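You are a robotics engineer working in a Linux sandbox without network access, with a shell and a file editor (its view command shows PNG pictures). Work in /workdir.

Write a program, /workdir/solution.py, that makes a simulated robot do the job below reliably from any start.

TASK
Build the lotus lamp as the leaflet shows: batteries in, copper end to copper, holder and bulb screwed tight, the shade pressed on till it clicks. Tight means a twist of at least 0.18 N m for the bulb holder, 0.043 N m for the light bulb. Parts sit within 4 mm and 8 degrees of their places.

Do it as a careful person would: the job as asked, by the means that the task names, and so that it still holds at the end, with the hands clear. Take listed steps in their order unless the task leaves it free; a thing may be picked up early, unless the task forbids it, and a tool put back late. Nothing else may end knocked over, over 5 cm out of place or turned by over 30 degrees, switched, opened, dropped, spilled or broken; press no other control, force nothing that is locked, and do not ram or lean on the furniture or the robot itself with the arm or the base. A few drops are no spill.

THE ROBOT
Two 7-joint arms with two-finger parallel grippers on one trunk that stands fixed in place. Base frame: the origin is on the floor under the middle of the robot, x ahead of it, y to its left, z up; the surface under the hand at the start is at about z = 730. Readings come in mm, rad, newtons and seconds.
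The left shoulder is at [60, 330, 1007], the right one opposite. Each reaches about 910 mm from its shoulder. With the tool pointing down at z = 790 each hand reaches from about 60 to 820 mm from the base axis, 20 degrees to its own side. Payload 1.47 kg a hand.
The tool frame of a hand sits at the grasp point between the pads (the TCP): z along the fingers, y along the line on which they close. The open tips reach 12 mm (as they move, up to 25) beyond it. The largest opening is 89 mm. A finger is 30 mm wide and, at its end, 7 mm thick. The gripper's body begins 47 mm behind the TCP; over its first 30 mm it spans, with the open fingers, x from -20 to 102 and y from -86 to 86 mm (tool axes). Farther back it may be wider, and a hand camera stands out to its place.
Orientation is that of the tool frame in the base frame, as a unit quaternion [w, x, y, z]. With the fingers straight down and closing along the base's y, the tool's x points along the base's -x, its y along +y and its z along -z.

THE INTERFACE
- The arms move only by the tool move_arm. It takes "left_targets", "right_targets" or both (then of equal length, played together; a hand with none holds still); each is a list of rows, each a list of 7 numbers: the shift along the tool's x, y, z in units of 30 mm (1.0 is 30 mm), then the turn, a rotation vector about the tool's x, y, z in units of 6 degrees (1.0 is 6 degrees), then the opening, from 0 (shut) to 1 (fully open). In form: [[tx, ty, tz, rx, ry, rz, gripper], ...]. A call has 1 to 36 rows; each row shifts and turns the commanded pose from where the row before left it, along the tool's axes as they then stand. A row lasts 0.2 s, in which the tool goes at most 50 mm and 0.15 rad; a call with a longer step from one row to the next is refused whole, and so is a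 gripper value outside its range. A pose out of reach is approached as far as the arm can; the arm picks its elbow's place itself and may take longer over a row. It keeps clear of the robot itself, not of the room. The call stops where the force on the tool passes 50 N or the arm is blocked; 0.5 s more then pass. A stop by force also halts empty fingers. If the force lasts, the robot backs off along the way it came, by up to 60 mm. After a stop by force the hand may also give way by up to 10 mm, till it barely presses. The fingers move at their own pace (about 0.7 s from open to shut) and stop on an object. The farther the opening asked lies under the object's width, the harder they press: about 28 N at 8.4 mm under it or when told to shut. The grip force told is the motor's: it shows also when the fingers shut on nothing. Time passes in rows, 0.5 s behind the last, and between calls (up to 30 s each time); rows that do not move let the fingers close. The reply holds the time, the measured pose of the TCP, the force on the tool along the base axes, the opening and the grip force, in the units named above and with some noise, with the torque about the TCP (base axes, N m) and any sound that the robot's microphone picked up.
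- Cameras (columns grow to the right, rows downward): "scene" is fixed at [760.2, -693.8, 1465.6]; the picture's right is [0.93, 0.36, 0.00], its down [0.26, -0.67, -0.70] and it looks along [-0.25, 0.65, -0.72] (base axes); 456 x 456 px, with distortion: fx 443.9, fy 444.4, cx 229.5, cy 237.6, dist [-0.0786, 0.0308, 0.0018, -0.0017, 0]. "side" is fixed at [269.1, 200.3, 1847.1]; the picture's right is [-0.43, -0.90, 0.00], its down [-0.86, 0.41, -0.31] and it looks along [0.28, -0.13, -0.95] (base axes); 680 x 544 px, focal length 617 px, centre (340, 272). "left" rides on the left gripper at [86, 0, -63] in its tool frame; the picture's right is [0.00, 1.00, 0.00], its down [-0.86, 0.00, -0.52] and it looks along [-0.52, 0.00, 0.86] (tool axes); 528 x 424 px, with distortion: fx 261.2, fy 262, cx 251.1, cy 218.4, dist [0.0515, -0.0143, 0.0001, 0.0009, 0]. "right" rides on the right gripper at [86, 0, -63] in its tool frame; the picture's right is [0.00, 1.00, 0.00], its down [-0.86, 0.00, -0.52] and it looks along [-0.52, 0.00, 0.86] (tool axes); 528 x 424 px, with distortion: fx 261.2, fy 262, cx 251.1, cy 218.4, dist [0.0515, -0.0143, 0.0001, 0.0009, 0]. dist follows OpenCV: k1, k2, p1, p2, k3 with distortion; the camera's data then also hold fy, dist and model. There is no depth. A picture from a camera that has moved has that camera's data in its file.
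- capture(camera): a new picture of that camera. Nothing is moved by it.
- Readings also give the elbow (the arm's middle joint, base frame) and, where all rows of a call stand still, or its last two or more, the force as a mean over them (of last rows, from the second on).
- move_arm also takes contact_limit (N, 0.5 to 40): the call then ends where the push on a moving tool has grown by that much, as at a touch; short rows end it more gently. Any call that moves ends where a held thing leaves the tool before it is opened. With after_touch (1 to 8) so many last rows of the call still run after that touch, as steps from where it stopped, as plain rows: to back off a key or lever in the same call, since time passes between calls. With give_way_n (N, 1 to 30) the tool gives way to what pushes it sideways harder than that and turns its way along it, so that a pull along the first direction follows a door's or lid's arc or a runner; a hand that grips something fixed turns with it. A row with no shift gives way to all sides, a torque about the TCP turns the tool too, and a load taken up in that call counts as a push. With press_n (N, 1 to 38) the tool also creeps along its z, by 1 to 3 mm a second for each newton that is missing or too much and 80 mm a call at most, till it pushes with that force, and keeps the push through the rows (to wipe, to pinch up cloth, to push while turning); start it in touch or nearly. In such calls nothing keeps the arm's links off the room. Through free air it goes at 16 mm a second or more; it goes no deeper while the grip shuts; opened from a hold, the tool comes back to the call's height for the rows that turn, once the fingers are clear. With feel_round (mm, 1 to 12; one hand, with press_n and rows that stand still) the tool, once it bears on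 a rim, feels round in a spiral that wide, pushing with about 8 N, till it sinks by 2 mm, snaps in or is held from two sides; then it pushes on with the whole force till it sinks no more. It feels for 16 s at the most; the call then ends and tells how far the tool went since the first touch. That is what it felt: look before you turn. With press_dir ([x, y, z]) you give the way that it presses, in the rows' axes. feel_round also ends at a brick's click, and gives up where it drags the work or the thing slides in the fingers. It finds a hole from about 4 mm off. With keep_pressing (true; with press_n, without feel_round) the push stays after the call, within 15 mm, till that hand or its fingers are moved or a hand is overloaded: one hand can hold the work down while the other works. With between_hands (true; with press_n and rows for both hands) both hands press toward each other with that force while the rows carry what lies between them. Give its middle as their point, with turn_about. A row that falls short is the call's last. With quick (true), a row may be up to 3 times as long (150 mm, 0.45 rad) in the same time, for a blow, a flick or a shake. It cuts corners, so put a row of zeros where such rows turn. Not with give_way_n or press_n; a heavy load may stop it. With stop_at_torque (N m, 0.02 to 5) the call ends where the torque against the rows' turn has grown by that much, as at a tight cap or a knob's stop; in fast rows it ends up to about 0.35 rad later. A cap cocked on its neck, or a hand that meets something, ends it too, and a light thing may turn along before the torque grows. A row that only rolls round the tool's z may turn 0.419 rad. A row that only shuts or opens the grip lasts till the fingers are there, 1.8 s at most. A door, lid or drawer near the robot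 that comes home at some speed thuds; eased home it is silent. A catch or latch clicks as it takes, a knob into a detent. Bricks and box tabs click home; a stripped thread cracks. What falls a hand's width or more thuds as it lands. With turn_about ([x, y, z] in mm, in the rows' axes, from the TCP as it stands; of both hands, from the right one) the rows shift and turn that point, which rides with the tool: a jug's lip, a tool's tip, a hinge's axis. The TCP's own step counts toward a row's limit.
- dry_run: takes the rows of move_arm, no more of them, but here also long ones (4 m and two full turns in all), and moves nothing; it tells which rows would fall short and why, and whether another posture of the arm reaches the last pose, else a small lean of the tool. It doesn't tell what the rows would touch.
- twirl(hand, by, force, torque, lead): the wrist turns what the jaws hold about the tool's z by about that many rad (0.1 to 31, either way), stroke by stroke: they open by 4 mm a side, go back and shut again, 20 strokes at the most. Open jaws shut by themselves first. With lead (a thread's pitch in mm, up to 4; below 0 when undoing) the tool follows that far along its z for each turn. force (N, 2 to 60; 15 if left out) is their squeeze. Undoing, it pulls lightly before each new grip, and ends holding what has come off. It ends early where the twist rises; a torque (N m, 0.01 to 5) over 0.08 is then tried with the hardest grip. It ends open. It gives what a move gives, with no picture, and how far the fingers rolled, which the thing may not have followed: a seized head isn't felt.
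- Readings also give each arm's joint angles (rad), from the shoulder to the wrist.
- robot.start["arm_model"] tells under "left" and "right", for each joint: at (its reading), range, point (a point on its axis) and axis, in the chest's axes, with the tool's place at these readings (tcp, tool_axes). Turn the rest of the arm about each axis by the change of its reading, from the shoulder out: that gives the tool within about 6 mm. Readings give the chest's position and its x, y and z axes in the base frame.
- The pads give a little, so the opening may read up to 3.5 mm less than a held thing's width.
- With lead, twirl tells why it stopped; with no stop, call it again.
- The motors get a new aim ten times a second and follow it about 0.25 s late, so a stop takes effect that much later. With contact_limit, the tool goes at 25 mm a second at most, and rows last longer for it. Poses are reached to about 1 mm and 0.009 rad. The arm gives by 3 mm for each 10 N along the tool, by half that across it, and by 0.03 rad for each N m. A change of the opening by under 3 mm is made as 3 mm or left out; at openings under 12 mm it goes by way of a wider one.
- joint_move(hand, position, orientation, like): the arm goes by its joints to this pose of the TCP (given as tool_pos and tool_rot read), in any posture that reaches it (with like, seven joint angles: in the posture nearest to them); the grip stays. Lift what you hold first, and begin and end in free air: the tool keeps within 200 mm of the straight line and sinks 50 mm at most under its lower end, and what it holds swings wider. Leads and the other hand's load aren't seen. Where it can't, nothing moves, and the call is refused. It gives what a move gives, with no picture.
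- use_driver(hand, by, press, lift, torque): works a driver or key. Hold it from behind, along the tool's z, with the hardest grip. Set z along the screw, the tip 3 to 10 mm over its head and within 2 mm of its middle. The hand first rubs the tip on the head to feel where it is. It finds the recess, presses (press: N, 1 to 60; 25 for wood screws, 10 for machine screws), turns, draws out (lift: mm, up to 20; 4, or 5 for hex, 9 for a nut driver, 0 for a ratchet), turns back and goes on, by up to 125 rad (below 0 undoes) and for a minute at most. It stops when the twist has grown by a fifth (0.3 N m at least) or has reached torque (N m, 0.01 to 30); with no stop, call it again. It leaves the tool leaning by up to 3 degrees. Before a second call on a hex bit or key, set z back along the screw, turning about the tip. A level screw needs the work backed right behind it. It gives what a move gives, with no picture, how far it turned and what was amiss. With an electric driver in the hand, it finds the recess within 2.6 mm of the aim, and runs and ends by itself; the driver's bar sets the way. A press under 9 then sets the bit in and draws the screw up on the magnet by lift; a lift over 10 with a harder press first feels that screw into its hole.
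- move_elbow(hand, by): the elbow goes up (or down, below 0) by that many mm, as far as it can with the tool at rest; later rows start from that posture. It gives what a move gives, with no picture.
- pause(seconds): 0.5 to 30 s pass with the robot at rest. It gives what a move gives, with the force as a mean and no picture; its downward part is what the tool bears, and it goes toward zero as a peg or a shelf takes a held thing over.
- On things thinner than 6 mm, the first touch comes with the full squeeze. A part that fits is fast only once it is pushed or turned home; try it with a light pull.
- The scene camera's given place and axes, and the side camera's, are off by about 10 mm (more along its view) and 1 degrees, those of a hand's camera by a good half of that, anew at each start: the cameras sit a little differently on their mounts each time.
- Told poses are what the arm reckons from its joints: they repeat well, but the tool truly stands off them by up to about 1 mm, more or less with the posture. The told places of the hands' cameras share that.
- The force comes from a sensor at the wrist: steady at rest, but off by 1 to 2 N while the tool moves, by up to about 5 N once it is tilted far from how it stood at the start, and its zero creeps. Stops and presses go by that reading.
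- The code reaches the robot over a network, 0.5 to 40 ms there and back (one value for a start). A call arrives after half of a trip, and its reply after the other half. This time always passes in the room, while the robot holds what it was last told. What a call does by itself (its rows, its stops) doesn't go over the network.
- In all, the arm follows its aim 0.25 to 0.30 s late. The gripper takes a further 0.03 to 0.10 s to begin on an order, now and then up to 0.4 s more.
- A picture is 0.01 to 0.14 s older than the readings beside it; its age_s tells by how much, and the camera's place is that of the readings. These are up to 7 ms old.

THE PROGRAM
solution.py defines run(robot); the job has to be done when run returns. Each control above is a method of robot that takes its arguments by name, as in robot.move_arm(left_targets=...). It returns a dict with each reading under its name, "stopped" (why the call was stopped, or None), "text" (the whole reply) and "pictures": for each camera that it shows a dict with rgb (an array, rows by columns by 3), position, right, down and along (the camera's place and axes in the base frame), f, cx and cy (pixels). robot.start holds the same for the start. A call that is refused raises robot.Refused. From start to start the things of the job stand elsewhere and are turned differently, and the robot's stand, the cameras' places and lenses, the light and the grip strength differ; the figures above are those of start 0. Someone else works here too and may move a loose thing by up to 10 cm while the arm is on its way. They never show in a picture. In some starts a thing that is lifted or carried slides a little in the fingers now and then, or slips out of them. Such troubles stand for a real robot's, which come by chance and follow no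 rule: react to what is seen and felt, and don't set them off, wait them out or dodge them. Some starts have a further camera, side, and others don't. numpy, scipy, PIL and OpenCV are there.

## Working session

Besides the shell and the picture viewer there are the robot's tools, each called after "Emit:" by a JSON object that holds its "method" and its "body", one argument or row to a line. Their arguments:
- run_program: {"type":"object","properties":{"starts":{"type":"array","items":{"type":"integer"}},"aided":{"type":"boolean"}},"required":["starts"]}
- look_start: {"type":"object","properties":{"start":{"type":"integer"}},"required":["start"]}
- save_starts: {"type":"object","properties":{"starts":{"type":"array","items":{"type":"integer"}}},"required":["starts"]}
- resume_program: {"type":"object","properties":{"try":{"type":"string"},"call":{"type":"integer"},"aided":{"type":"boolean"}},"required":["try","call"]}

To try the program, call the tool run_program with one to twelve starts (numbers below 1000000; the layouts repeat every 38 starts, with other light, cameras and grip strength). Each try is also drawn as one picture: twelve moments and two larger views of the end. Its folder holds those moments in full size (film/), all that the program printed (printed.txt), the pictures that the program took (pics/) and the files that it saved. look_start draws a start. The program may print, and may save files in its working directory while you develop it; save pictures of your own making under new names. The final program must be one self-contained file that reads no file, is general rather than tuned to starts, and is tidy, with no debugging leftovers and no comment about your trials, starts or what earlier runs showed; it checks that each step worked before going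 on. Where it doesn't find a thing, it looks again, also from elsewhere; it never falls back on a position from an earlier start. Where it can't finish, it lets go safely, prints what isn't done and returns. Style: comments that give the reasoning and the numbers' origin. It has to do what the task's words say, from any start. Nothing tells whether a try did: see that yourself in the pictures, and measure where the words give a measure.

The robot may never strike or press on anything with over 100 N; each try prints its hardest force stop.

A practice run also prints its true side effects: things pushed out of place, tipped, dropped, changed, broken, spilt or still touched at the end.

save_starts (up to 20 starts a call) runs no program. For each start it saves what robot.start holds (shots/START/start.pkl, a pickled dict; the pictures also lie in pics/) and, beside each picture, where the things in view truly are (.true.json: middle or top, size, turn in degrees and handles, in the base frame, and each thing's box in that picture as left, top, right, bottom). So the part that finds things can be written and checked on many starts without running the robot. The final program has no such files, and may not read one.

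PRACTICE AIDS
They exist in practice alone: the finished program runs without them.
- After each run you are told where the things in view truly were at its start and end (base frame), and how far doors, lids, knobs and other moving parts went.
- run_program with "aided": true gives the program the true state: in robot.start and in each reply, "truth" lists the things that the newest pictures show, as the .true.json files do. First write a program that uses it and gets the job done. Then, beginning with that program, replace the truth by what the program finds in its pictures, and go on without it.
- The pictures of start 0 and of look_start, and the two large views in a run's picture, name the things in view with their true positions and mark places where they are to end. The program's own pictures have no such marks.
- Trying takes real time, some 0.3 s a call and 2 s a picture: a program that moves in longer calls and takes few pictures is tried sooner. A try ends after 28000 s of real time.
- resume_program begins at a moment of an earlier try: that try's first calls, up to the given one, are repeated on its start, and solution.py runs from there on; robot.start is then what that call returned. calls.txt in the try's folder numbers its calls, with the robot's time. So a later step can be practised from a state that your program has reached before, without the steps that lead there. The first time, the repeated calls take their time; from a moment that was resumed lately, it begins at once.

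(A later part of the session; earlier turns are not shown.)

Emit:
{"method": "run_program", "body": {
  "starts": [248,249,250,251,252,253,254,255,256,257,258,259]
}}

```text
start 248: the program ran to its end; ended at 2125 s after 1155 calls; force stops 0; side effects: none; picture: runs/052_start248/film.png
truly, at the start (base frame, mm): lamp foot middle [571.0, 13.0, 844.0], turned 109.0 degrees; battery middle [390.0, -169.0, 743.0], turned -90.0 degrees; battery middle [390.0, -234.0, 743.0], turned -90.0 degrees; foot cover middle [657.0, -455.0, 754.0], turned 49.0 degrees; stem sleeve middle [341.0, -422.0, 744.0], turned -111.0 degrees; leaf pair middle [640.0, -160.0, 743.0], turned -116.0 degrees; stem sleeve middle [328.0, -310.0, 738.0], turned -8.0 degrees; leaf pair middle [550.0, -220.0, 743.0], turned -90.0 degrees; stem sleeve middle [463.0, -184.0, 744.0], turned -82.0 degrees; calyx middle [458.0, 259.0, 743.0], turned -94.0 degrees; large petal tier middle [602.0, 402.0, 752.0], turned 95.0 degrees; spacer middle [395.0, 299.0, 740.0], turned 99.0 degrees; medium petal tier middle [619.0, 195.0, 757.0], turned -94.0 degrees; spacer middle [391.0, 129.0, 739.0], turned -26.0 degrees; small petal tier middle [425.0, 424.0, 758.0], turned 51.0 degrees; stamen crown middle [486.0, 168.0, 741.0], turned 89.0 degrees
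truly, at the end (base frame, mm): lamp foot middle [388.0, -42.0, 844.0], turned 44.0 degrees; battery middle [407.0, -24.0, 751.0], turned 44.0 degrees; battery middle [371.0, -59.0, 751.0], turned -136.0 degrees; foot cover middle [388.0, -41.0, 764.0], turned 113.0 degrees; stem sleeve middle [388.0, -41.0, 848.0], turned 0.0 degrees; leaf pair middle [389.0, -42.0, 835.0], turned -166.0 degrees; stem sleeve middle [389.0, -42.0, 820.0], turned 66.0 degrees; leaf pair middle [389.0, -42.0, 807.0], turned 108.0 degrees; stem sleeve middle [388.0, -41.0, 792.0], turned 31.0 degrees; calyx middle [385.0, -41.0, 863.0], turned 155.0 degrees; large petal tier middle [389.0, -42.0, 885.0], turned -16.0 degrees; medium petal tier middle [388.0, -42.0, 915.0], turned -165.0 degrees; spacer middle [389.0, -42.0, 915.0], turned 157.0 degrees; small petal tier middle [389.0, -42.0, 942.0], turned -13.0 degrees; stamen crown middle [389.0, -42.0, 941.0], turned 27.0 degrees; bulb holder middle [388.0, -42.0, 962.0], turned 29.0 degrees
At the spacer at 156 mm: the fingers met something beside the spacer.
At the spacer at 181 mm: the fingers met something beside the spacer.
At the spacer at 181 mm: the spacer is not where it was seen.
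At the spacer at 181 mm: the spacer is not where it was seen.
At the spacer at 181 mm: the spacer is not where it was seen.
At the spacer at 181 mm: the spacer is not where it was seen.
At the spacer at 181 mm: the spacer is not where it was seen.
The lamp is built.

start 249: the program ran to its end; ended at 1281 s after 704 calls; force stops 0; side effects: none; picture: runs/052_start249/film.png
truly, at the start (base frame, mm): lamp foot middle [552.0, 149.0, 844.0], turned 10.0 degrees; battery middle [403.0, -18.0, 743.0], turned -91.0 degrees; battery middle [403.0, -83.0, 743.0], turned -91.0 degrees; foot cover middle [647.0, -246.0, 756.0], turned 2.0 degrees; stem sleeve middle [325.0, -139.0, 738.0], turned 170.0 degrees; leaf pair middle [661.0, -87.0, 743.0], turned 104.0 degrees; stem sleeve middle [535.0, -258.0, 744.0], turned -121.0 degrees; leaf pair middle [563.0, -71.0, 743.0], turned -91.0 degrees; stem sleeve middle [436.0, -131.0, 744.0], turned -75.0 degrees; calyx middle [398.0, 379.0, 743.0], turned -121.0 degrees; large petal tier middle [568.0, 586.0, 752.0], turned 1.0 degrees; spacer middle [629.0, 487.0, 740.0], turned -68.0 degrees; medium petal tier middle [677.0, 304.0, 752.0], turned 98.0 degrees; spacer middle [506.0, 346.0, 740.0], turned -143.0 degrees; small petal tier middle [391.0, 523.0, 758.0], turned -151.0 degrees; stamen crown middle [450.0, 283.0, 741.0], turned 8.0 degrees
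truly, at the end (base frame, mm): lamp foot middle [431.0, 91.0, 844.0], turned -29.0 degrees; battery middle [453.0, 79.0, 751.0], turned -29.0 degrees; battery middle [408.0, 103.0, 751.0], turned 151.0 degrees; foot cover middle [430.0, 92.0, 764.0], turned 65.0 degrees; stem sleeve middle [430.0, 91.0, 820.0], turned -140.0 degrees; leaf pair middle [431.0, 91.0, 835.0], turned 122.0 degrees; stem sleeve middle [431.0, 91.0, 848.0], turned -24.0 degrees; leaf pair middle [431.0, 92.0, 807.0], turned 32.0 degrees; stem sleeve middle [431.0, 92.0, 792.0], turned 76.0 degrees; calyx middle [428.0, 93.0, 863.0], turned 153.0 degrees; large petal tier middle [431.0, 91.0, 885.0], turned -146.0 degrees; spacer middle [431.0, 92.0, 915.0], turned -177.0 degrees; medium petal tier middle [431.0, 91.0, 915.0], turned 2.0 degrees; small petal tier middle [431.0, 92.0, 942.0], turned 93.0 degrees; stamen crown middle [431.0, 92.0, 941.0], turned -67.0 degrees; bulb holder middle [431.0, 91.0, 962.0], turned -37.0 degrees
The lamp is built.

start 250: the program ran to its end; ended at 1309 s after 724 calls; force stops 0; side effects: none; picture: runs/052_start250/film.png
truly, at the start (base frame, mm): lamp foot middle [549.0, 1.0, 844.0], turned -69.0 degrees; battery middle [440.0, -169.0, 743.0], turned -90.0 degrees; battery middle [440.0, -234.0, 743.0], turned -90.0 degrees; foot cover middle [625.0, -451.0, 756.0], turned 132.0 degrees; stem sleeve middle [425.0, -379.0, 744.0], turned -84.0 degrees; leaf pair middle [670.0, -161.0, 743.0], turned 93.0 degrees; stem sleeve middle [512.0, -429.0, 744.0], turned -72.0 degrees; leaf pair middle [601.0, -279.0, 743.0], turned 179.0 degrees; stem sleeve middle [724.0, -220.0, 738.0], turned 11.0 degrees; calyx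 middle [540.0, 277.0, 743.0], turned -84.0 degrees; large petal tier middle [677.0, 438.0, 752.0], turned 92.0 degrees; spacer middle [459.0, 282.0, 740.0], turned -84.0 degrees; medium petal tier middle [700.0, 217.0, 757.0], turned 43.0 degrees; spacer middle [387.0, 310.0, 734.0], turned -70.0 degrees; small petal tier middle [515.0, 444.0, 758.0], turned -45.0 degrees; stamen crown middle [476.0, 177.0, 741.0], turned -154.0 degrees
truly, at the end (base frame, mm): lamp foot middle [507.0, -9.0, 844.0], turned -139.0 degrees; battery middle [526.0, 7.0, 751.0], turned 41.0 degrees; battery middle [487.0, -25.0, 751.0], turned -139.0 degrees; foot cover middle [507.0, -9.0, 764.0], turned -18.0 degrees; stem sleeve middle [507.0, -9.0, 820.0], turned 2.0 degrees; leaf pair middle [507.0, -9.0, 807.0], turned -81.0 degrees; stem sleeve middle [507.0, -9.0, 848.0], turned 4.0 degrees; leaf pair middle [507.0, -9.0, 835.0], turned -170.0 degrees; stem sleeve middle [507.0, -9.0, 792.0], turned -126.0 degrees; calyx middle [504.0, -11.0, 863.0], turned -138.0 degrees; large petal tier middle [507.0, -9.0, 885.0], turned -18.0 degrees; spacer middle [507.0, -9.0, 890.0], turned -154.0 degrees; medium petal tier middle [507.0, -9.0, 915.0], turned -46.0 degrees; spacer middle [507.0, -9.0, 915.0], turned -157.0 degrees; small petal tier middle [507.0, -8.0, 942.0], turned -137.0 degrees; stamen crown middle [507.0, -9.0, 941.0], turned 139.0 degrees
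The lamp is built.

start 251: the program ran to its end; ended at 2001 s after 1098 calls; force stops 0; side effects: none; picture: runs/052_start251/film.png
truly, at the start (base frame, mm): lamp foot middle [584.0, 175.0, 844.0], turned -47.0 degrees; battery middle [503.0, 29.0, 743.0], turned -89.0 degrees; battery middle [504.0, -36.0, 743.0], turned -89.0 degrees; foot cover middle [682.0, -257.0, 756.0], turned -176.0 degrees; stem sleeve middle [686.0, -128.0, 744.0], turned -10.0 degrees; leaf pair middle [769.0, -62.0, 743.0], turned -50.0 degrees; stem sleeve middle [565.0, -248.0, 744.0], turned -131.0 degrees; leaf pair middle [663.0, -20.0, 743.0], turned -89.0 degrees; stem sleeve middle [558.0, -62.0, 744.0], turned -55.0 degrees; calyx middle [552.0, 454.0, 743.0], turned -93.0 degrees; large petal tier middle [737.0, 544.0, 752.0], turned -68.0 degrees; spacer middle [599.0, 601.0, 740.0], turned -133.0 degrees; medium petal tier middle [649.0, 335.0, 757.0], turned 178.0 degrees; spacer middle [589.0, 656.0, 739.0], turned 158.0 degrees; small petal tier middle [500.0, 627.0, 758.0], turned -172.0 degrees; stamen crown middle [431.0, 333.0, 739.0], turned 125.0 degrees
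truly, at the end (base frame, mm): lamp foot middle [585.0, 135.0, 844.0], turned -25.0 degrees; battery middle [563.0, 145.0, 751.0], turned 155.0 degrees; battery middle [607.0, 124.0, 751.0], turned -25.0 degrees; foot cover middle [585.0, 135.0, 764.0], turned -121.0 degrees; stem sleeve middle [585.0, 135.0, 820.0], turned 102.0 degrees; leaf pair middle [585.0, 134.0, 835.0], turned 123.0 degrees; stem sleeve middle [585.0, 135.0, 848.0], turned -53.0 degrees; leaf pair middle [584.0, 135.0, 807.0], turned -145.0 degrees; stem sleeve middle [585.0, 135.0, 792.0], turned 126.0 degrees; calyx middle [582.0, 134.0, 863.0], turned -170.0 degrees; large petal tier middle [585.0, 134.0, 885.0], turned 155.0 degrees; spacer middle [585.0, 135.0, 890.0], turned 119.0 degrees; medium petal tier middle [585.0, 135.0, 915.0], turned 65.0 degrees; spacer middle [585.0, 135.0, 915.0], turned -15.0 degrees; small petal tier middle [585.0, 135.0, 942.0], turned 95.0 degrees; stamen crown middle [585.0, 135.0, 941.0], turned 28.0 degrees
At the spacer at 181 mm: the fingers met something beside the spacer.
At the light bulb at 236 mm: there is no way to grip the light bulb.
At the light bulb at 236 mm: there is no way to grip the light bulb.
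At the light bulb at 236 mm: there is no way to grip the light bulb.
At the light bulb at 236 mm: there is no way to grip the light bulb.
At the light bulb at 236 mm: there is no way to grip the light bulb.
The lamp is built.

start 252: the program ran to its end; ended at 1424 s after 795 calls; force stops 0; side effects: none; picture: runs/052_start252/film.png
truly, at the start (base frame, mm): lamp foot middle [661.0, 174.0, 844.0], turned 25.0 degrees; battery middle [510.0, 25.0, 743.0], turned -92.0 degrees; battery middle [508.0, -40.0, 743.0], turned -92.0 degrees; foot cover middle [774.0, -257.0, 754.0], turned 37.0 degrees; stem sleeve middle [760.0, -146.0, 744.0], turned 145.0 degrees; leaf pair middle [743.0, -34.0, 743.0], turned -92.0 degrees; stem sleeve middle [605.0, -189.0, 744.0], turned 145.0 degrees; leaf pair middle [668.0, -31.0, 743.0], turned -92.0 degrees; stem sleeve middle [462.0, 27.0, 744.0], turned 83.0 degrees; calyx middle [616.0, 625.0, 743.0], turned -89.0 degrees; large petal tier middle [766.0, 626.0, 752.0], turned -6.0 degrees; spacer middle [494.0, 548.0, 740.0], turned 106.0 degrees; medium petal tier middle [728.0, 407.0, 757.0], turned 105.0 degrees; spacer middle [503.0, 326.0, 734.0], turned -112.0 degrees; small petal tier middle [487.0, 646.0, 758.0], turned -147.0 degrees; stamen crown middle [513.0, 389.0, 741.0], turned -55.0 degrees
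truly, at the end (base frame, mm): lamp foot middle [484.0, 133.0, 844.0], turned -28.0 degrees; battery middle [506.0, 121.0, 751.0], turned -28.0 degrees; battery middle [462.0, 144.0, 751.0], turned 153.0 degrees; foot cover middle [484.0, 132.0, 764.0], turned 59.0 degrees; stem sleeve middle [484.0, 133.0, 848.0], turned -110.0 degrees; leaf pair middle [484.0, 133.0, 835.0], turned -54.0 degrees; stem sleeve middle [484.0, 133.0, 820.0], turned -151.0 degrees; leaf pair middle [484.0, 133.0, 807.0], turned -147.0 degrees; stem sleeve middle [484.0, 133.0, 792.0], turned 80.0 degrees; calyx middle [482.0, 135.0, 863.0], turned 153.0 degrees; large petal tier middle [484.0, 133.0, 885.0], turned -85.0 degrees; spacer middle [485.0, 133.0, 915.0], turned -7.0 degrees; medium petal tier middle [485.0, 133.0, 915.0], turned 3.0 degrees; spacer middle [485.0, 133.0, 890.0], turned 165.0 degrees; small petal tier middle [485.0, 133.0, 942.0], turned 91.0 degrees; stamen crown middle [485.0, 132.0, 941.0], turned -156.0 degrees
At the leaf pair at 70 mm: the leaf pair has moved.
The lamp is built.

start 253: the program ran to its end; ended at 1449 s after 814 calls; force stops 0; side effects: none; picture: runs/052_start253/film.png
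truly, at the start (base frame, mm): lamp foot middle [553.0, 87.0, 844.0], turned -94.0 degrees; battery middle [440.0, -69.0, 743.0], turned -90.0 degrees; battery middle [440.0, -134.0, 743.0], turned -90.0 degrees; foot cover middle [672.0, -311.0, 756.0], turned 32.0 degrees; stem sleeve middle [491.0, -89.0, 744.0], turned -111.0 degrees; leaf pair middle [718.0, -111.0, 742.0], turned -146.0 degrees; stem sleeve middle [373.0, -106.0, 738.0], turned 95.0 degrees; leaf pair middle [600.0, -120.0, 743.0], turned -90.0 degrees; stem sleeve middle [375.0, -210.0, 738.0], turned -94.0 degrees; calyx middle [511.0, 363.0, 743.0], turned -93.0 degrees; large petal tier middle [666.0, 426.0, 752.0], turned 10.0 degrees; spacer middle [432.0, 380.0, 740.0], turned -93.0 degrees; medium petal tier middle [703.0, 244.0, 757.0], turned -19.0 degrees; spacer middle [447.0, 294.0, 740.0], turned 123.0 degrees; small petal tier middle [445.0, 544.0, 758.0], turned 23.0 degrees; stamen crown middle [512.0, 243.0, 741.0], turned 43.0 degrees
truly, at the end (base frame, mm): lamp foot middle [431.0, 88.0, 844.0], turned -37.0 degrees; battery middle [412.0, 104.0, 751.0], turned 143.0 degrees; battery middle [451.0, 73.0, 751.0], turned -37.0 degrees; foot cover middle [431.0, 88.0, 764.0], turned 85.0 degrees; stem sleeve middle [431.0, 88.0, 820.0], turned -1.0 degrees; leaf pair middle [431.0, 88.0, 835.0], turned -67.0 degrees; stem sleeve middle [431.0, 88.0, 792.0], turned -93.0 degrees; leaf pair middle [431.0, 88.0, 807.0], turned 23.0 degrees; stem sleeve middle [432.0, 88.0, 848.0], turned -52.0 degrees; calyx middle [429.0, 89.0, 863.0], turned 176.0 degrees; large petal tier middle [432.0, 88.0, 885.0], turned -97.0 degrees; spacer middle [431.0, 88.0, 915.0], turned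 171.0 degrees; medium petal tier middle [431.0, 88.0, 915.0], turned -127.0 degrees; spacer middle [432.0, 88.0, 890.0], turned 38.0 degrees; small petal tier middle [431.0, 88.0, 942.0], turned -99.0 degrees; stamen crown middle [431.0, 88.0, 941.0], turned -36.0 degrees
At the stem sleeve at 54 mm: the stem sleeve has moved.
At the stem sleeve at 54 mm: the stem sleeve is not to be seen on the lamp.
The lamp is built.

start 254: the program ran to its end; ended at 1291 s after 699 calls; force stops 0; side effects: none; picture: runs/052_start254/film.png
truly, at the start (base frame, mm): lamp foot middle [637.0, -14.0, 844.0], turned -178.0 degrees; battery middle [490.0, -169.0, 743.0], turned -90.0 degrees; battery middle [490.0, -234.0, 743.0], turned -90.0 degrees; foot cover middle [735.0, -411.0, 756.0], turned 164.0 degrees; stem sleeve middle [495.0, -270.0, 744.0], turned -39.0 degrees; leaf pair middle [529.0, -374.0, 743.0], turned 10.0 degrees; stem sleeve middle [494.0, -115.0, 738.0], turned -172.0 degrees; leaf pair middle [650.0, -220.0, 743.0], turned -90.0 degrees; stem sleeve middle [773.0, -295.0, 738.0], turned -172.0 degrees; calyx middle [576.0, 249.0, 743.0], turned -86.0 degrees; large petal tier middle [747.0, 436.0, 752.0], turned 163.0 degrees; spacer middle [589.0, 316.0, 740.0], turned 5.0 degrees; medium petal tier middle [706.0, 173.0, 757.0], turned 12.0 degrees; spacer middle [556.0, 120.0, 740.0], turned -72.0 degrees; small petal tier middle [492.0, 363.0, 758.0], turned -134.0 degrees; stamen crown middle [426.0, 128.0, 735.0], turned 136.0 degrees
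truly, at the end (base frame, mm): lamp foot middle [497.0, 10.0, 844.0], turned 142.0 degrees; battery middle [516.0, -5.0, 751.0], turned -38.0 degrees; battery middle [477.0, 26.0, 751.0], turned 142.0 degrees; foot cover middle [497.0, 10.0, 764.0], turned 46.0 degrees; stem sleeve middle [497.0, 10.0, 820.0], turned 81.0 degrees; leaf pair middle [497.0, 11.0, 835.0], turned -68.0 degrees; stem sleeve middle [497.0, 11.0, 792.0], turned -100.0 degrees; leaf pair middle [497.0, 10.0, 807.0], turned 21.0 degrees; stem sleeve middle [497.0, 11.0, 848.0], turned -60.0 degrees; calyx middle [494.0, 8.0, 863.0], turned -142.0 degrees; large petal tier middle [497.0, 10.0, 885.0], turned 84.0 degrees; spacer middle [497.0, 10.0, 915.0], turned -83.0 degrees; medium petal tier middle [497.0, 10.0, 915.0], turned -69.0 degrees; spacer middle [497.0, 10.0, 890.0], turned -105.0 degrees; small petal tier middle [497.0, 10.0, 942.0], turned 141.0 degrees; stamen crown middle [497.0, 10.0, 941.0], turned 46.0 degrees
The lamp is built.

start 255: the program ran to its end; ended at 1230 s after 696 calls; force stops 0; side effects: none; picture: runs/052_start255/film.png
truly, at the start (base frame, mm): lamp foot middle [629.0, 103.0, 844.0], turned -122.0 degrees; battery middle [566.0, -80.0, 743.0], turned -94.0 degrees; battery middle [561.0, -144.0, 743.0], turned -94.0 degrees; foot cover middle [819.0, -261.0, 756.0], turned -13.0 degrees; stem sleeve middle [667.0, -158.0, 744.0], turned -130.0 degrees; leaf pair middle [820.0, -98.0, 743.0], turned -119.0 degrees; stem sleeve middle [610.0, -27.0, 738.0], turned 178.0 degrees; leaf pair middle [721.0, -143.0, 743.0], turned -94.0 degrees; stem sleeve middle [476.0, -55.0, 738.0], turned 104.0 degrees; calyx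 middle [590.0, 359.0, 743.0], turned -87.0 degrees; large petal tier middle [814.0, 470.0, 747.0], turned -176.0 degrees; spacer middle [510.0, 339.0, 740.0], turned -171.0 degrees; medium petal tier middle [788.0, 314.0, 757.0], turned -77.0 degrees; spacer middle [695.0, 246.0, 740.0], turned 2.0 degrees; small petal tier middle [554.0, 532.0, 758.0], turned -101.0 degrees; stamen crown middle [678.0, 327.0, 741.0], turned 5.0 degrees
truly, at the end (base frame, mm): lamp foot middle [531.0, 27.0, 844.0], turned -34.0 degrees; battery middle [511.0, 42.0, 751.0], turned 146.0 degrees; battery middle [551.0, 13.0, 751.0], turned -34.0 degrees; foot cover middle [531.0, 28.0, 764.0], turned 122.0 degrees; stem sleeve middle [531.0, 28.0, 848.0], turned -82.0 degrees; leaf pair middle [530.0, 27.0, 835.0], turned -65.0 degrees; stem sleeve middle [531.0, 28.0, 792.0], turned -140.0 degrees; leaf pair middle [531.0, 28.0, 807.0], turned -155.0 degrees; stem sleeve middle [531.0, 28.0, 820.0], turned -81.0 degrees; calyx middle [528.0, 27.0, 863.0], turned -179.0 degrees; large petal tier middle [531.0, 27.0, 885.0], turned 145.0 degrees; spacer middle [531.0, 27.0, 915.0], turned 95.0 degrees; medium petal tier middle [531.0, 28.0, 915.0], turned 177.0 degrees; spacer middle [531.0, 28.0, 890.0], turned -76.0 degrees; small petal tier middle [531.0, 27.0, 942.0], turned 148.0 degrees; stamen crown middle [531.0, 27.0, 941.0], turned -91.0 degrees
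The lamp is built.

start 256: the program ran to its end; ended at 1174 s after 686 calls; force stops 0; side effects: none; picture: runs/052_start256/film.png
truly, at the start (base frame, mm): lamp foot middle [500.0, 148.0, 844.0], turned -66.0 degrees; battery middle [397.0, -53.0, 743.0], turned -81.0 degrees; battery middle [406.0, -118.0, 743.0], turned -81.0 degrees; foot cover middle [675.0, -283.0, 755.0], turned -103.0 degrees; stem sleeve middle [327.0, -140.0, 738.0], turned -76.0 degrees; leaf pair middle [656.0, -35.0, 743.0], turned -95.0 degrees; stem sleeve middle [468.0, -43.0, 744.0], turned 35.0 degrees; leaf pair middle [562.0, -80.0, 743.0], turned -81.0 degrees; stem sleeve middle [436.0, -261.0, 744.0], turned -135.0 degrees; calyx middle [394.0, 431.0, 743.0], turned -10.0 degrees; large petal tier middle [582.0, 534.0, 752.0], turned 34.0 degrees; spacer middle [499.0, 406.0, 740.0], turned -180.0 degrees; medium petal tier middle [620.0, 320.0, 757.0], turned -93.0 degrees; spacer middle [515.0, 360.0, 740.0], turned 156.0 degrees; small petal tier middle [397.0, 572.0, 758.0], turned 79.0 degrees; stamen crown middle [332.0, 287.0, 741.0], turned -152.0 degrees
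truly, at the end (base frame, mm): lamp foot middle [432.0, 93.0, 844.0], turned -30.0 degrees; battery middle [409.0, 106.0, 751.0], turned 150.0 degrees; battery middle [453.0, 80.0, 751.0], turned -30.0 degrees; foot cover middle [432.0, 92.0, 764.0], turned -52.0 degrees; stem sleeve middle [431.0, 93.0, 820.0], turned -21.0 degrees; leaf pair middle [431.0, 92.0, 835.0], turned -61.0 degrees; stem sleeve middle [431.0, 93.0, 792.0], turned 179.0 degrees; leaf pair middle [431.0, 93.0, 807.0], turned 30.0 degrees; stem sleeve middle [431.0, 92.0, 848.0], turned -66.0 degrees; calyx middle [430.0, 89.0, 863.0], turned -104.0 degrees; large petal tier middle [431.0, 93.0, 885.0], turned -88.0 degrees; spacer middle [431.0, 92.0, 915.0], turned 77.0 degrees; medium petal tier middle [431.0, 92.0, 915.0], turned -179.0 degrees; spacer middle [431.0, 92.0, 890.0], turned 72.0 degrees; small petal tier middle [431.0, 92.0, 942.0], turned -29.0 degrees; stamen crown middle [431.0, 92.0, 941.0], turned 126.0 degrees
The lamp is built.

start 257: the program ran to its end; ended at 2069 s after 1134 calls; force stops 0; side effects: lotus shade on the floor; picture: runs/052_start257/film.png
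truly, at the start (base frame, mm): lamp foot middle [632.0, 49.0, 844.0], turned 27.0 degrees; battery middle [500.0, -117.0, 743.0], turned -92.0 degrees; battery middle [498.0, -182.0, 743.0], turned -92.0 degrees; foot cover middle [728.0, -375.0, 756.0], turned -64.0 degrees; stem sleeve middle [454.0, -333.0, 744.0], turned 42.0 degrees; leaf pair middle [733.0, -175.0, 743.0], turned -92.0 degrees; stem sleeve middle [428.0, -243.0, 738.0], turned -86.0 degrees; leaf pair middle [643.0, -131.0, 743.0], turned 94.0 degrees; stem sleeve middle [429.0, -151.0, 738.0], turned -86.0 degrees; calyx middle [545.0, 306.0, 743.0], turned -87.0 degrees; large petal tier middle [660.0, 472.0, 752.0], turned 114.0 degrees; spacer middle [480.0, 346.0, 740.0], turned 41.0 degrees; medium petal tier middle [740.0, 248.0, 757.0], turned -135.0 degrees; spacer middle [590.0, 244.0, 740.0], turned -101.0 degrees; small petal tier middle [458.0, 479.0, 758.0], turned -8.0 degrees; stamen crown middle [595.0, 197.0, 741.0], turned 90.0 degrees
truly, at the end (base frame, mm): lamp foot middle [488.0, 53.0, 844.0], turned -34.0 degrees; battery middle [509.0, 39.0, 751.0], turned -34.0 degrees; battery middle [468.0, 67.0, 751.0], turned 146.0 degrees; foot cover middle [488.0, 53.0, 764.0], turned 171.0 degrees; stem sleeve middle [488.0, 53.0, 848.0], turned 106.0 degrees; leaf pair middle [488.0, 54.0, 835.0], turned -64.0 degrees; stem sleeve middle [487.0, 53.0, 820.0], turned 106.0 degrees; leaf pair middle [488.0, 53.0, 807.0], turned 29.0 degrees; stem sleeve middle [488.0, 53.0, 792.0], turned 0.0 degrees; calyx middle [485.0, 52.0, 863.0], turned -143.0 degrees; large petal tier middle [488.0, 54.0, 885.0], turned 26.0 degrees; spacer middle [488.0, 54.0, 915.0], turned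 -125.0 degrees; medium petal tier middle [488.0, 54.0, 915.0], turned 117.0 degrees; spacer middle [487.0, 53.0, 890.0], turned -118.0 degrees; small petal tier middle [488.0, 53.0, 942.0], turned -95.0 degrees; stamen crown middle [488.0, 54.0, 941.0], turned 5.0 degrees
At the spacer at 181 mm: the left hand did not arrive (stopped in row 6 (left hand): the held thing left the tool; the commanded pose is now the measured one).
At the shade at 236 mm: the right hand did not arrive (stopped in row 3 (right hand): the held thing left the tool; the commanded pose is now the measured one).
At the shade at 236 mm: the shade is not where it was seen.
At the shade at 236 mm: the shade is not where it was seen.
At the shade at 236 mm: the shade is not where it was seen.
At the shade at 236 mm: the shade is not where it was seen.
At the shade at 236 mm: the shade is not where it was seen.
At the shade at 236 mm: the shade is not where it was seen.
At the shade at 236 mm: the shade is not where it was seen.
Not done: the shade at 236 mm, pressing the shade home.

start 258: the program ran to its end; ended at 1971 s after 1118 calls; force stops 0; side effects: none; picture: runs/052_start258/film.png
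truly, at the start (base frame, mm): lamp foot middle [512.0, 49.0, 844.0], turned 132.0 degrees; battery middle [340.0, -119.0, 743.0], turned -90.0 degrees; battery middle [340.0, -184.0, 743.0], turned -90.0 degrees; foot cover middle [590.0, -413.0, 754.0], turned 127.0 degrees; stem sleeve middle [319.0, -337.0, 744.0], turned 62.0 degrees; leaf pair middle [619.0, -181.0, 741.0], turned 111.0 degrees; stem sleeve middle [280.0, -148.0, 738.0], turned 108.0 degrees; leaf pair middle [500.0, -170.0, 743.0], turned -90.0 degrees; stem sleeve middle [372.0, -313.0, 744.0], turned 164.0 degrees; calyx middle [321.0, 323.0, 743.0], turned 84.0 degrees; large petal tier middle [539.0, 488.0, 752.0], turned -71.0 degrees; spacer middle [406.0, 372.0, 740.0], turned -25.0 degrees; medium petal tier middle [594.0, 253.0, 757.0], turned 22.0 degrees; spacer middle [310.0, 194.0, 740.0], turned -3.0 degrees; small petal tier middle [366.0, 479.0, 758.0], turned -95.0 degrees; stamen crown middle [363.0, 169.0, 741.0], turned 22.0 degrees
truly, at the end (base frame, mm): lamp foot middle [473.0, 46.0, 844.0], turned 152.0 degrees; battery middle [451.0, 58.0, 751.0], turned 152.0 degrees; battery middle [494.0, 34.0, 751.0], turned -28.0 degrees; foot cover middle [472.0, 46.0, 764.0], turned -142.0 degrees; stem sleeve middle [473.0, 45.0, 848.0], turned -134.0 degrees; leaf pair middle [473.0, 45.0, 835.0], turned -57.0 degrees; stem sleeve middle [473.0, 46.0, 792.0], turned -155.0 degrees; leaf pair middle [472.0, 46.0, 807.0], turned 32.0 degrees; stem sleeve middle [472.0, 46.0, 820.0], turned -64.0 degrees; calyx middle [471.0, 48.0, 863.0], turned 115.0 degrees; large petal tier middle [473.0, 45.0, 885.0], turned -149.0 degrees; spacer middle [472.0, 46.0, 915.0],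 turned -119.0 degrees; medium petal tier middle [472.0, 45.0, 915.0], turned -62.0 degrees; spacer middle [472.0, 45.0, 890.0], turned -66.0 degrees; small petal tier middle [472.0, 46.0, 942.0], turned 148.0 degrees; stamen crown middle [472.0, 46.0, 941.0], turned -68.0 degrees
At the second battery: the left hand cannot get there.
At the light bulb at 236 mm: there is no way to grip the light bulb.
At the light bulb at 236 mm: there is no way to grip the light bulb.
At the light bulb at 236 mm: there is no way to grip the light bulb.
At the light bulb at 236 mm: there is no way to grip the light bulb.
At the light bulb at 236 mm: there is no way to grip the light bulb.
At the light bulb at 236 mm: there is no way to grip the light bulb.
At the light bulb at 236 mm: there is no way to grip the light bulb.
At the light bulb at 236 mm: there is no way to grip the light bulb.
Not done: the light bulb at 236 mm, tightening the light bulb, the shade at 236 mm, pressing the shade home.

start 259: the program ran to its end; ended at 1393 s after 732 calls; force stops 0; side effects: none; picture: runs/052_start259/film.png
truly, at the start (base frame, mm): lamp foot middle [549.0, -14.0, 844.0], turned 101.0 degrees; battery middle [441.0, -162.0, 743.0], turned -97.0 degrees; battery middle [434.0, -227.0, 743.0], turned -97.0 degrees; foot cover middle [542.0, -395.0, 756.0], turned 169.0 degrees; stem sleeve middle [435.0, -281.0, 744.0], turned -171.0 degrees; leaf pair middle [666.0, -188.0, 743.0], turned -91.0 degrees; stem sleeve middle [528.0, -306.0, 744.0], turned -45.0 degrees; leaf pair middle [594.0, -232.0, 743.0], turned -97.0 degrees; stem sleeve middle [328.0, -373.0, 738.0], turned -61.0 degrees; calyx middle [442.0, 241.0, 743.0], turned -95.0 degrees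; large petal tier middle [655.0, 383.0, 752.0], turned -173.0 degrees; spacer middle [531.0, 335.0, 740.0], turned -92.0 degrees; medium petal tier middle [604.0, 144.0, 757.0], turned 77.0 degrees; spacer middle [354.0, 293.0, 740.0], turned 92.0 degrees; small petal tier middle [371.0, 440.0, 758.0], turned 101.0 degrees; stamen crown middle [363.0, 111.0, 739.0], turned -7.0 degrees
truly, at the end (base frame, mm): lamp foot middle [478.0, 7.0, 844.0], turned 148.0 degrees; battery middle [457.0, 21.0, 751.0], turned 148.0 degrees; battery middle [500.0, -7.0, 751.0], turned -32.0 degrees; foot cover middle [479.0, 6.0, 764.0], turned -32.0 degrees; stem sleeve middle [479.0, 8.0, 792.0], turned -71.0 degrees; leaf pair middle [479.0, 7.0, 835.0], turned 117.0 degrees; stem sleeve middle [479.0, 7.0, 820.0], turned 92.0 degrees; leaf pair middle [479.0, 7.0, 807.0], turned 28.0 degrees; stem sleeve middle [479.0, 7.0, 848.0], turned 12.0 degrees; calyx middle [475.0, 7.0, 863.0], turned -174.0 degrees; large petal tier middle [479.0, 8.0, 885.0], turned 88.0 degrees; spacer middle [479.0, 8.0, 915.0], turned 175.0 degrees; medium petal tier middle [479.0, 8.0, 915.0], turned -1.0 degrees; spacer middle [479.0, 8.0, 890.0], turned 16.0 degrees; small petal tier middle [478.0, 8.0, 942.0], turned -31.0 degrees; stamen crown middle [478.0, 8.0, 941.0], turned -23.0 degrees
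At the first battery: the lamp has been moved.
The lamp is built.
```

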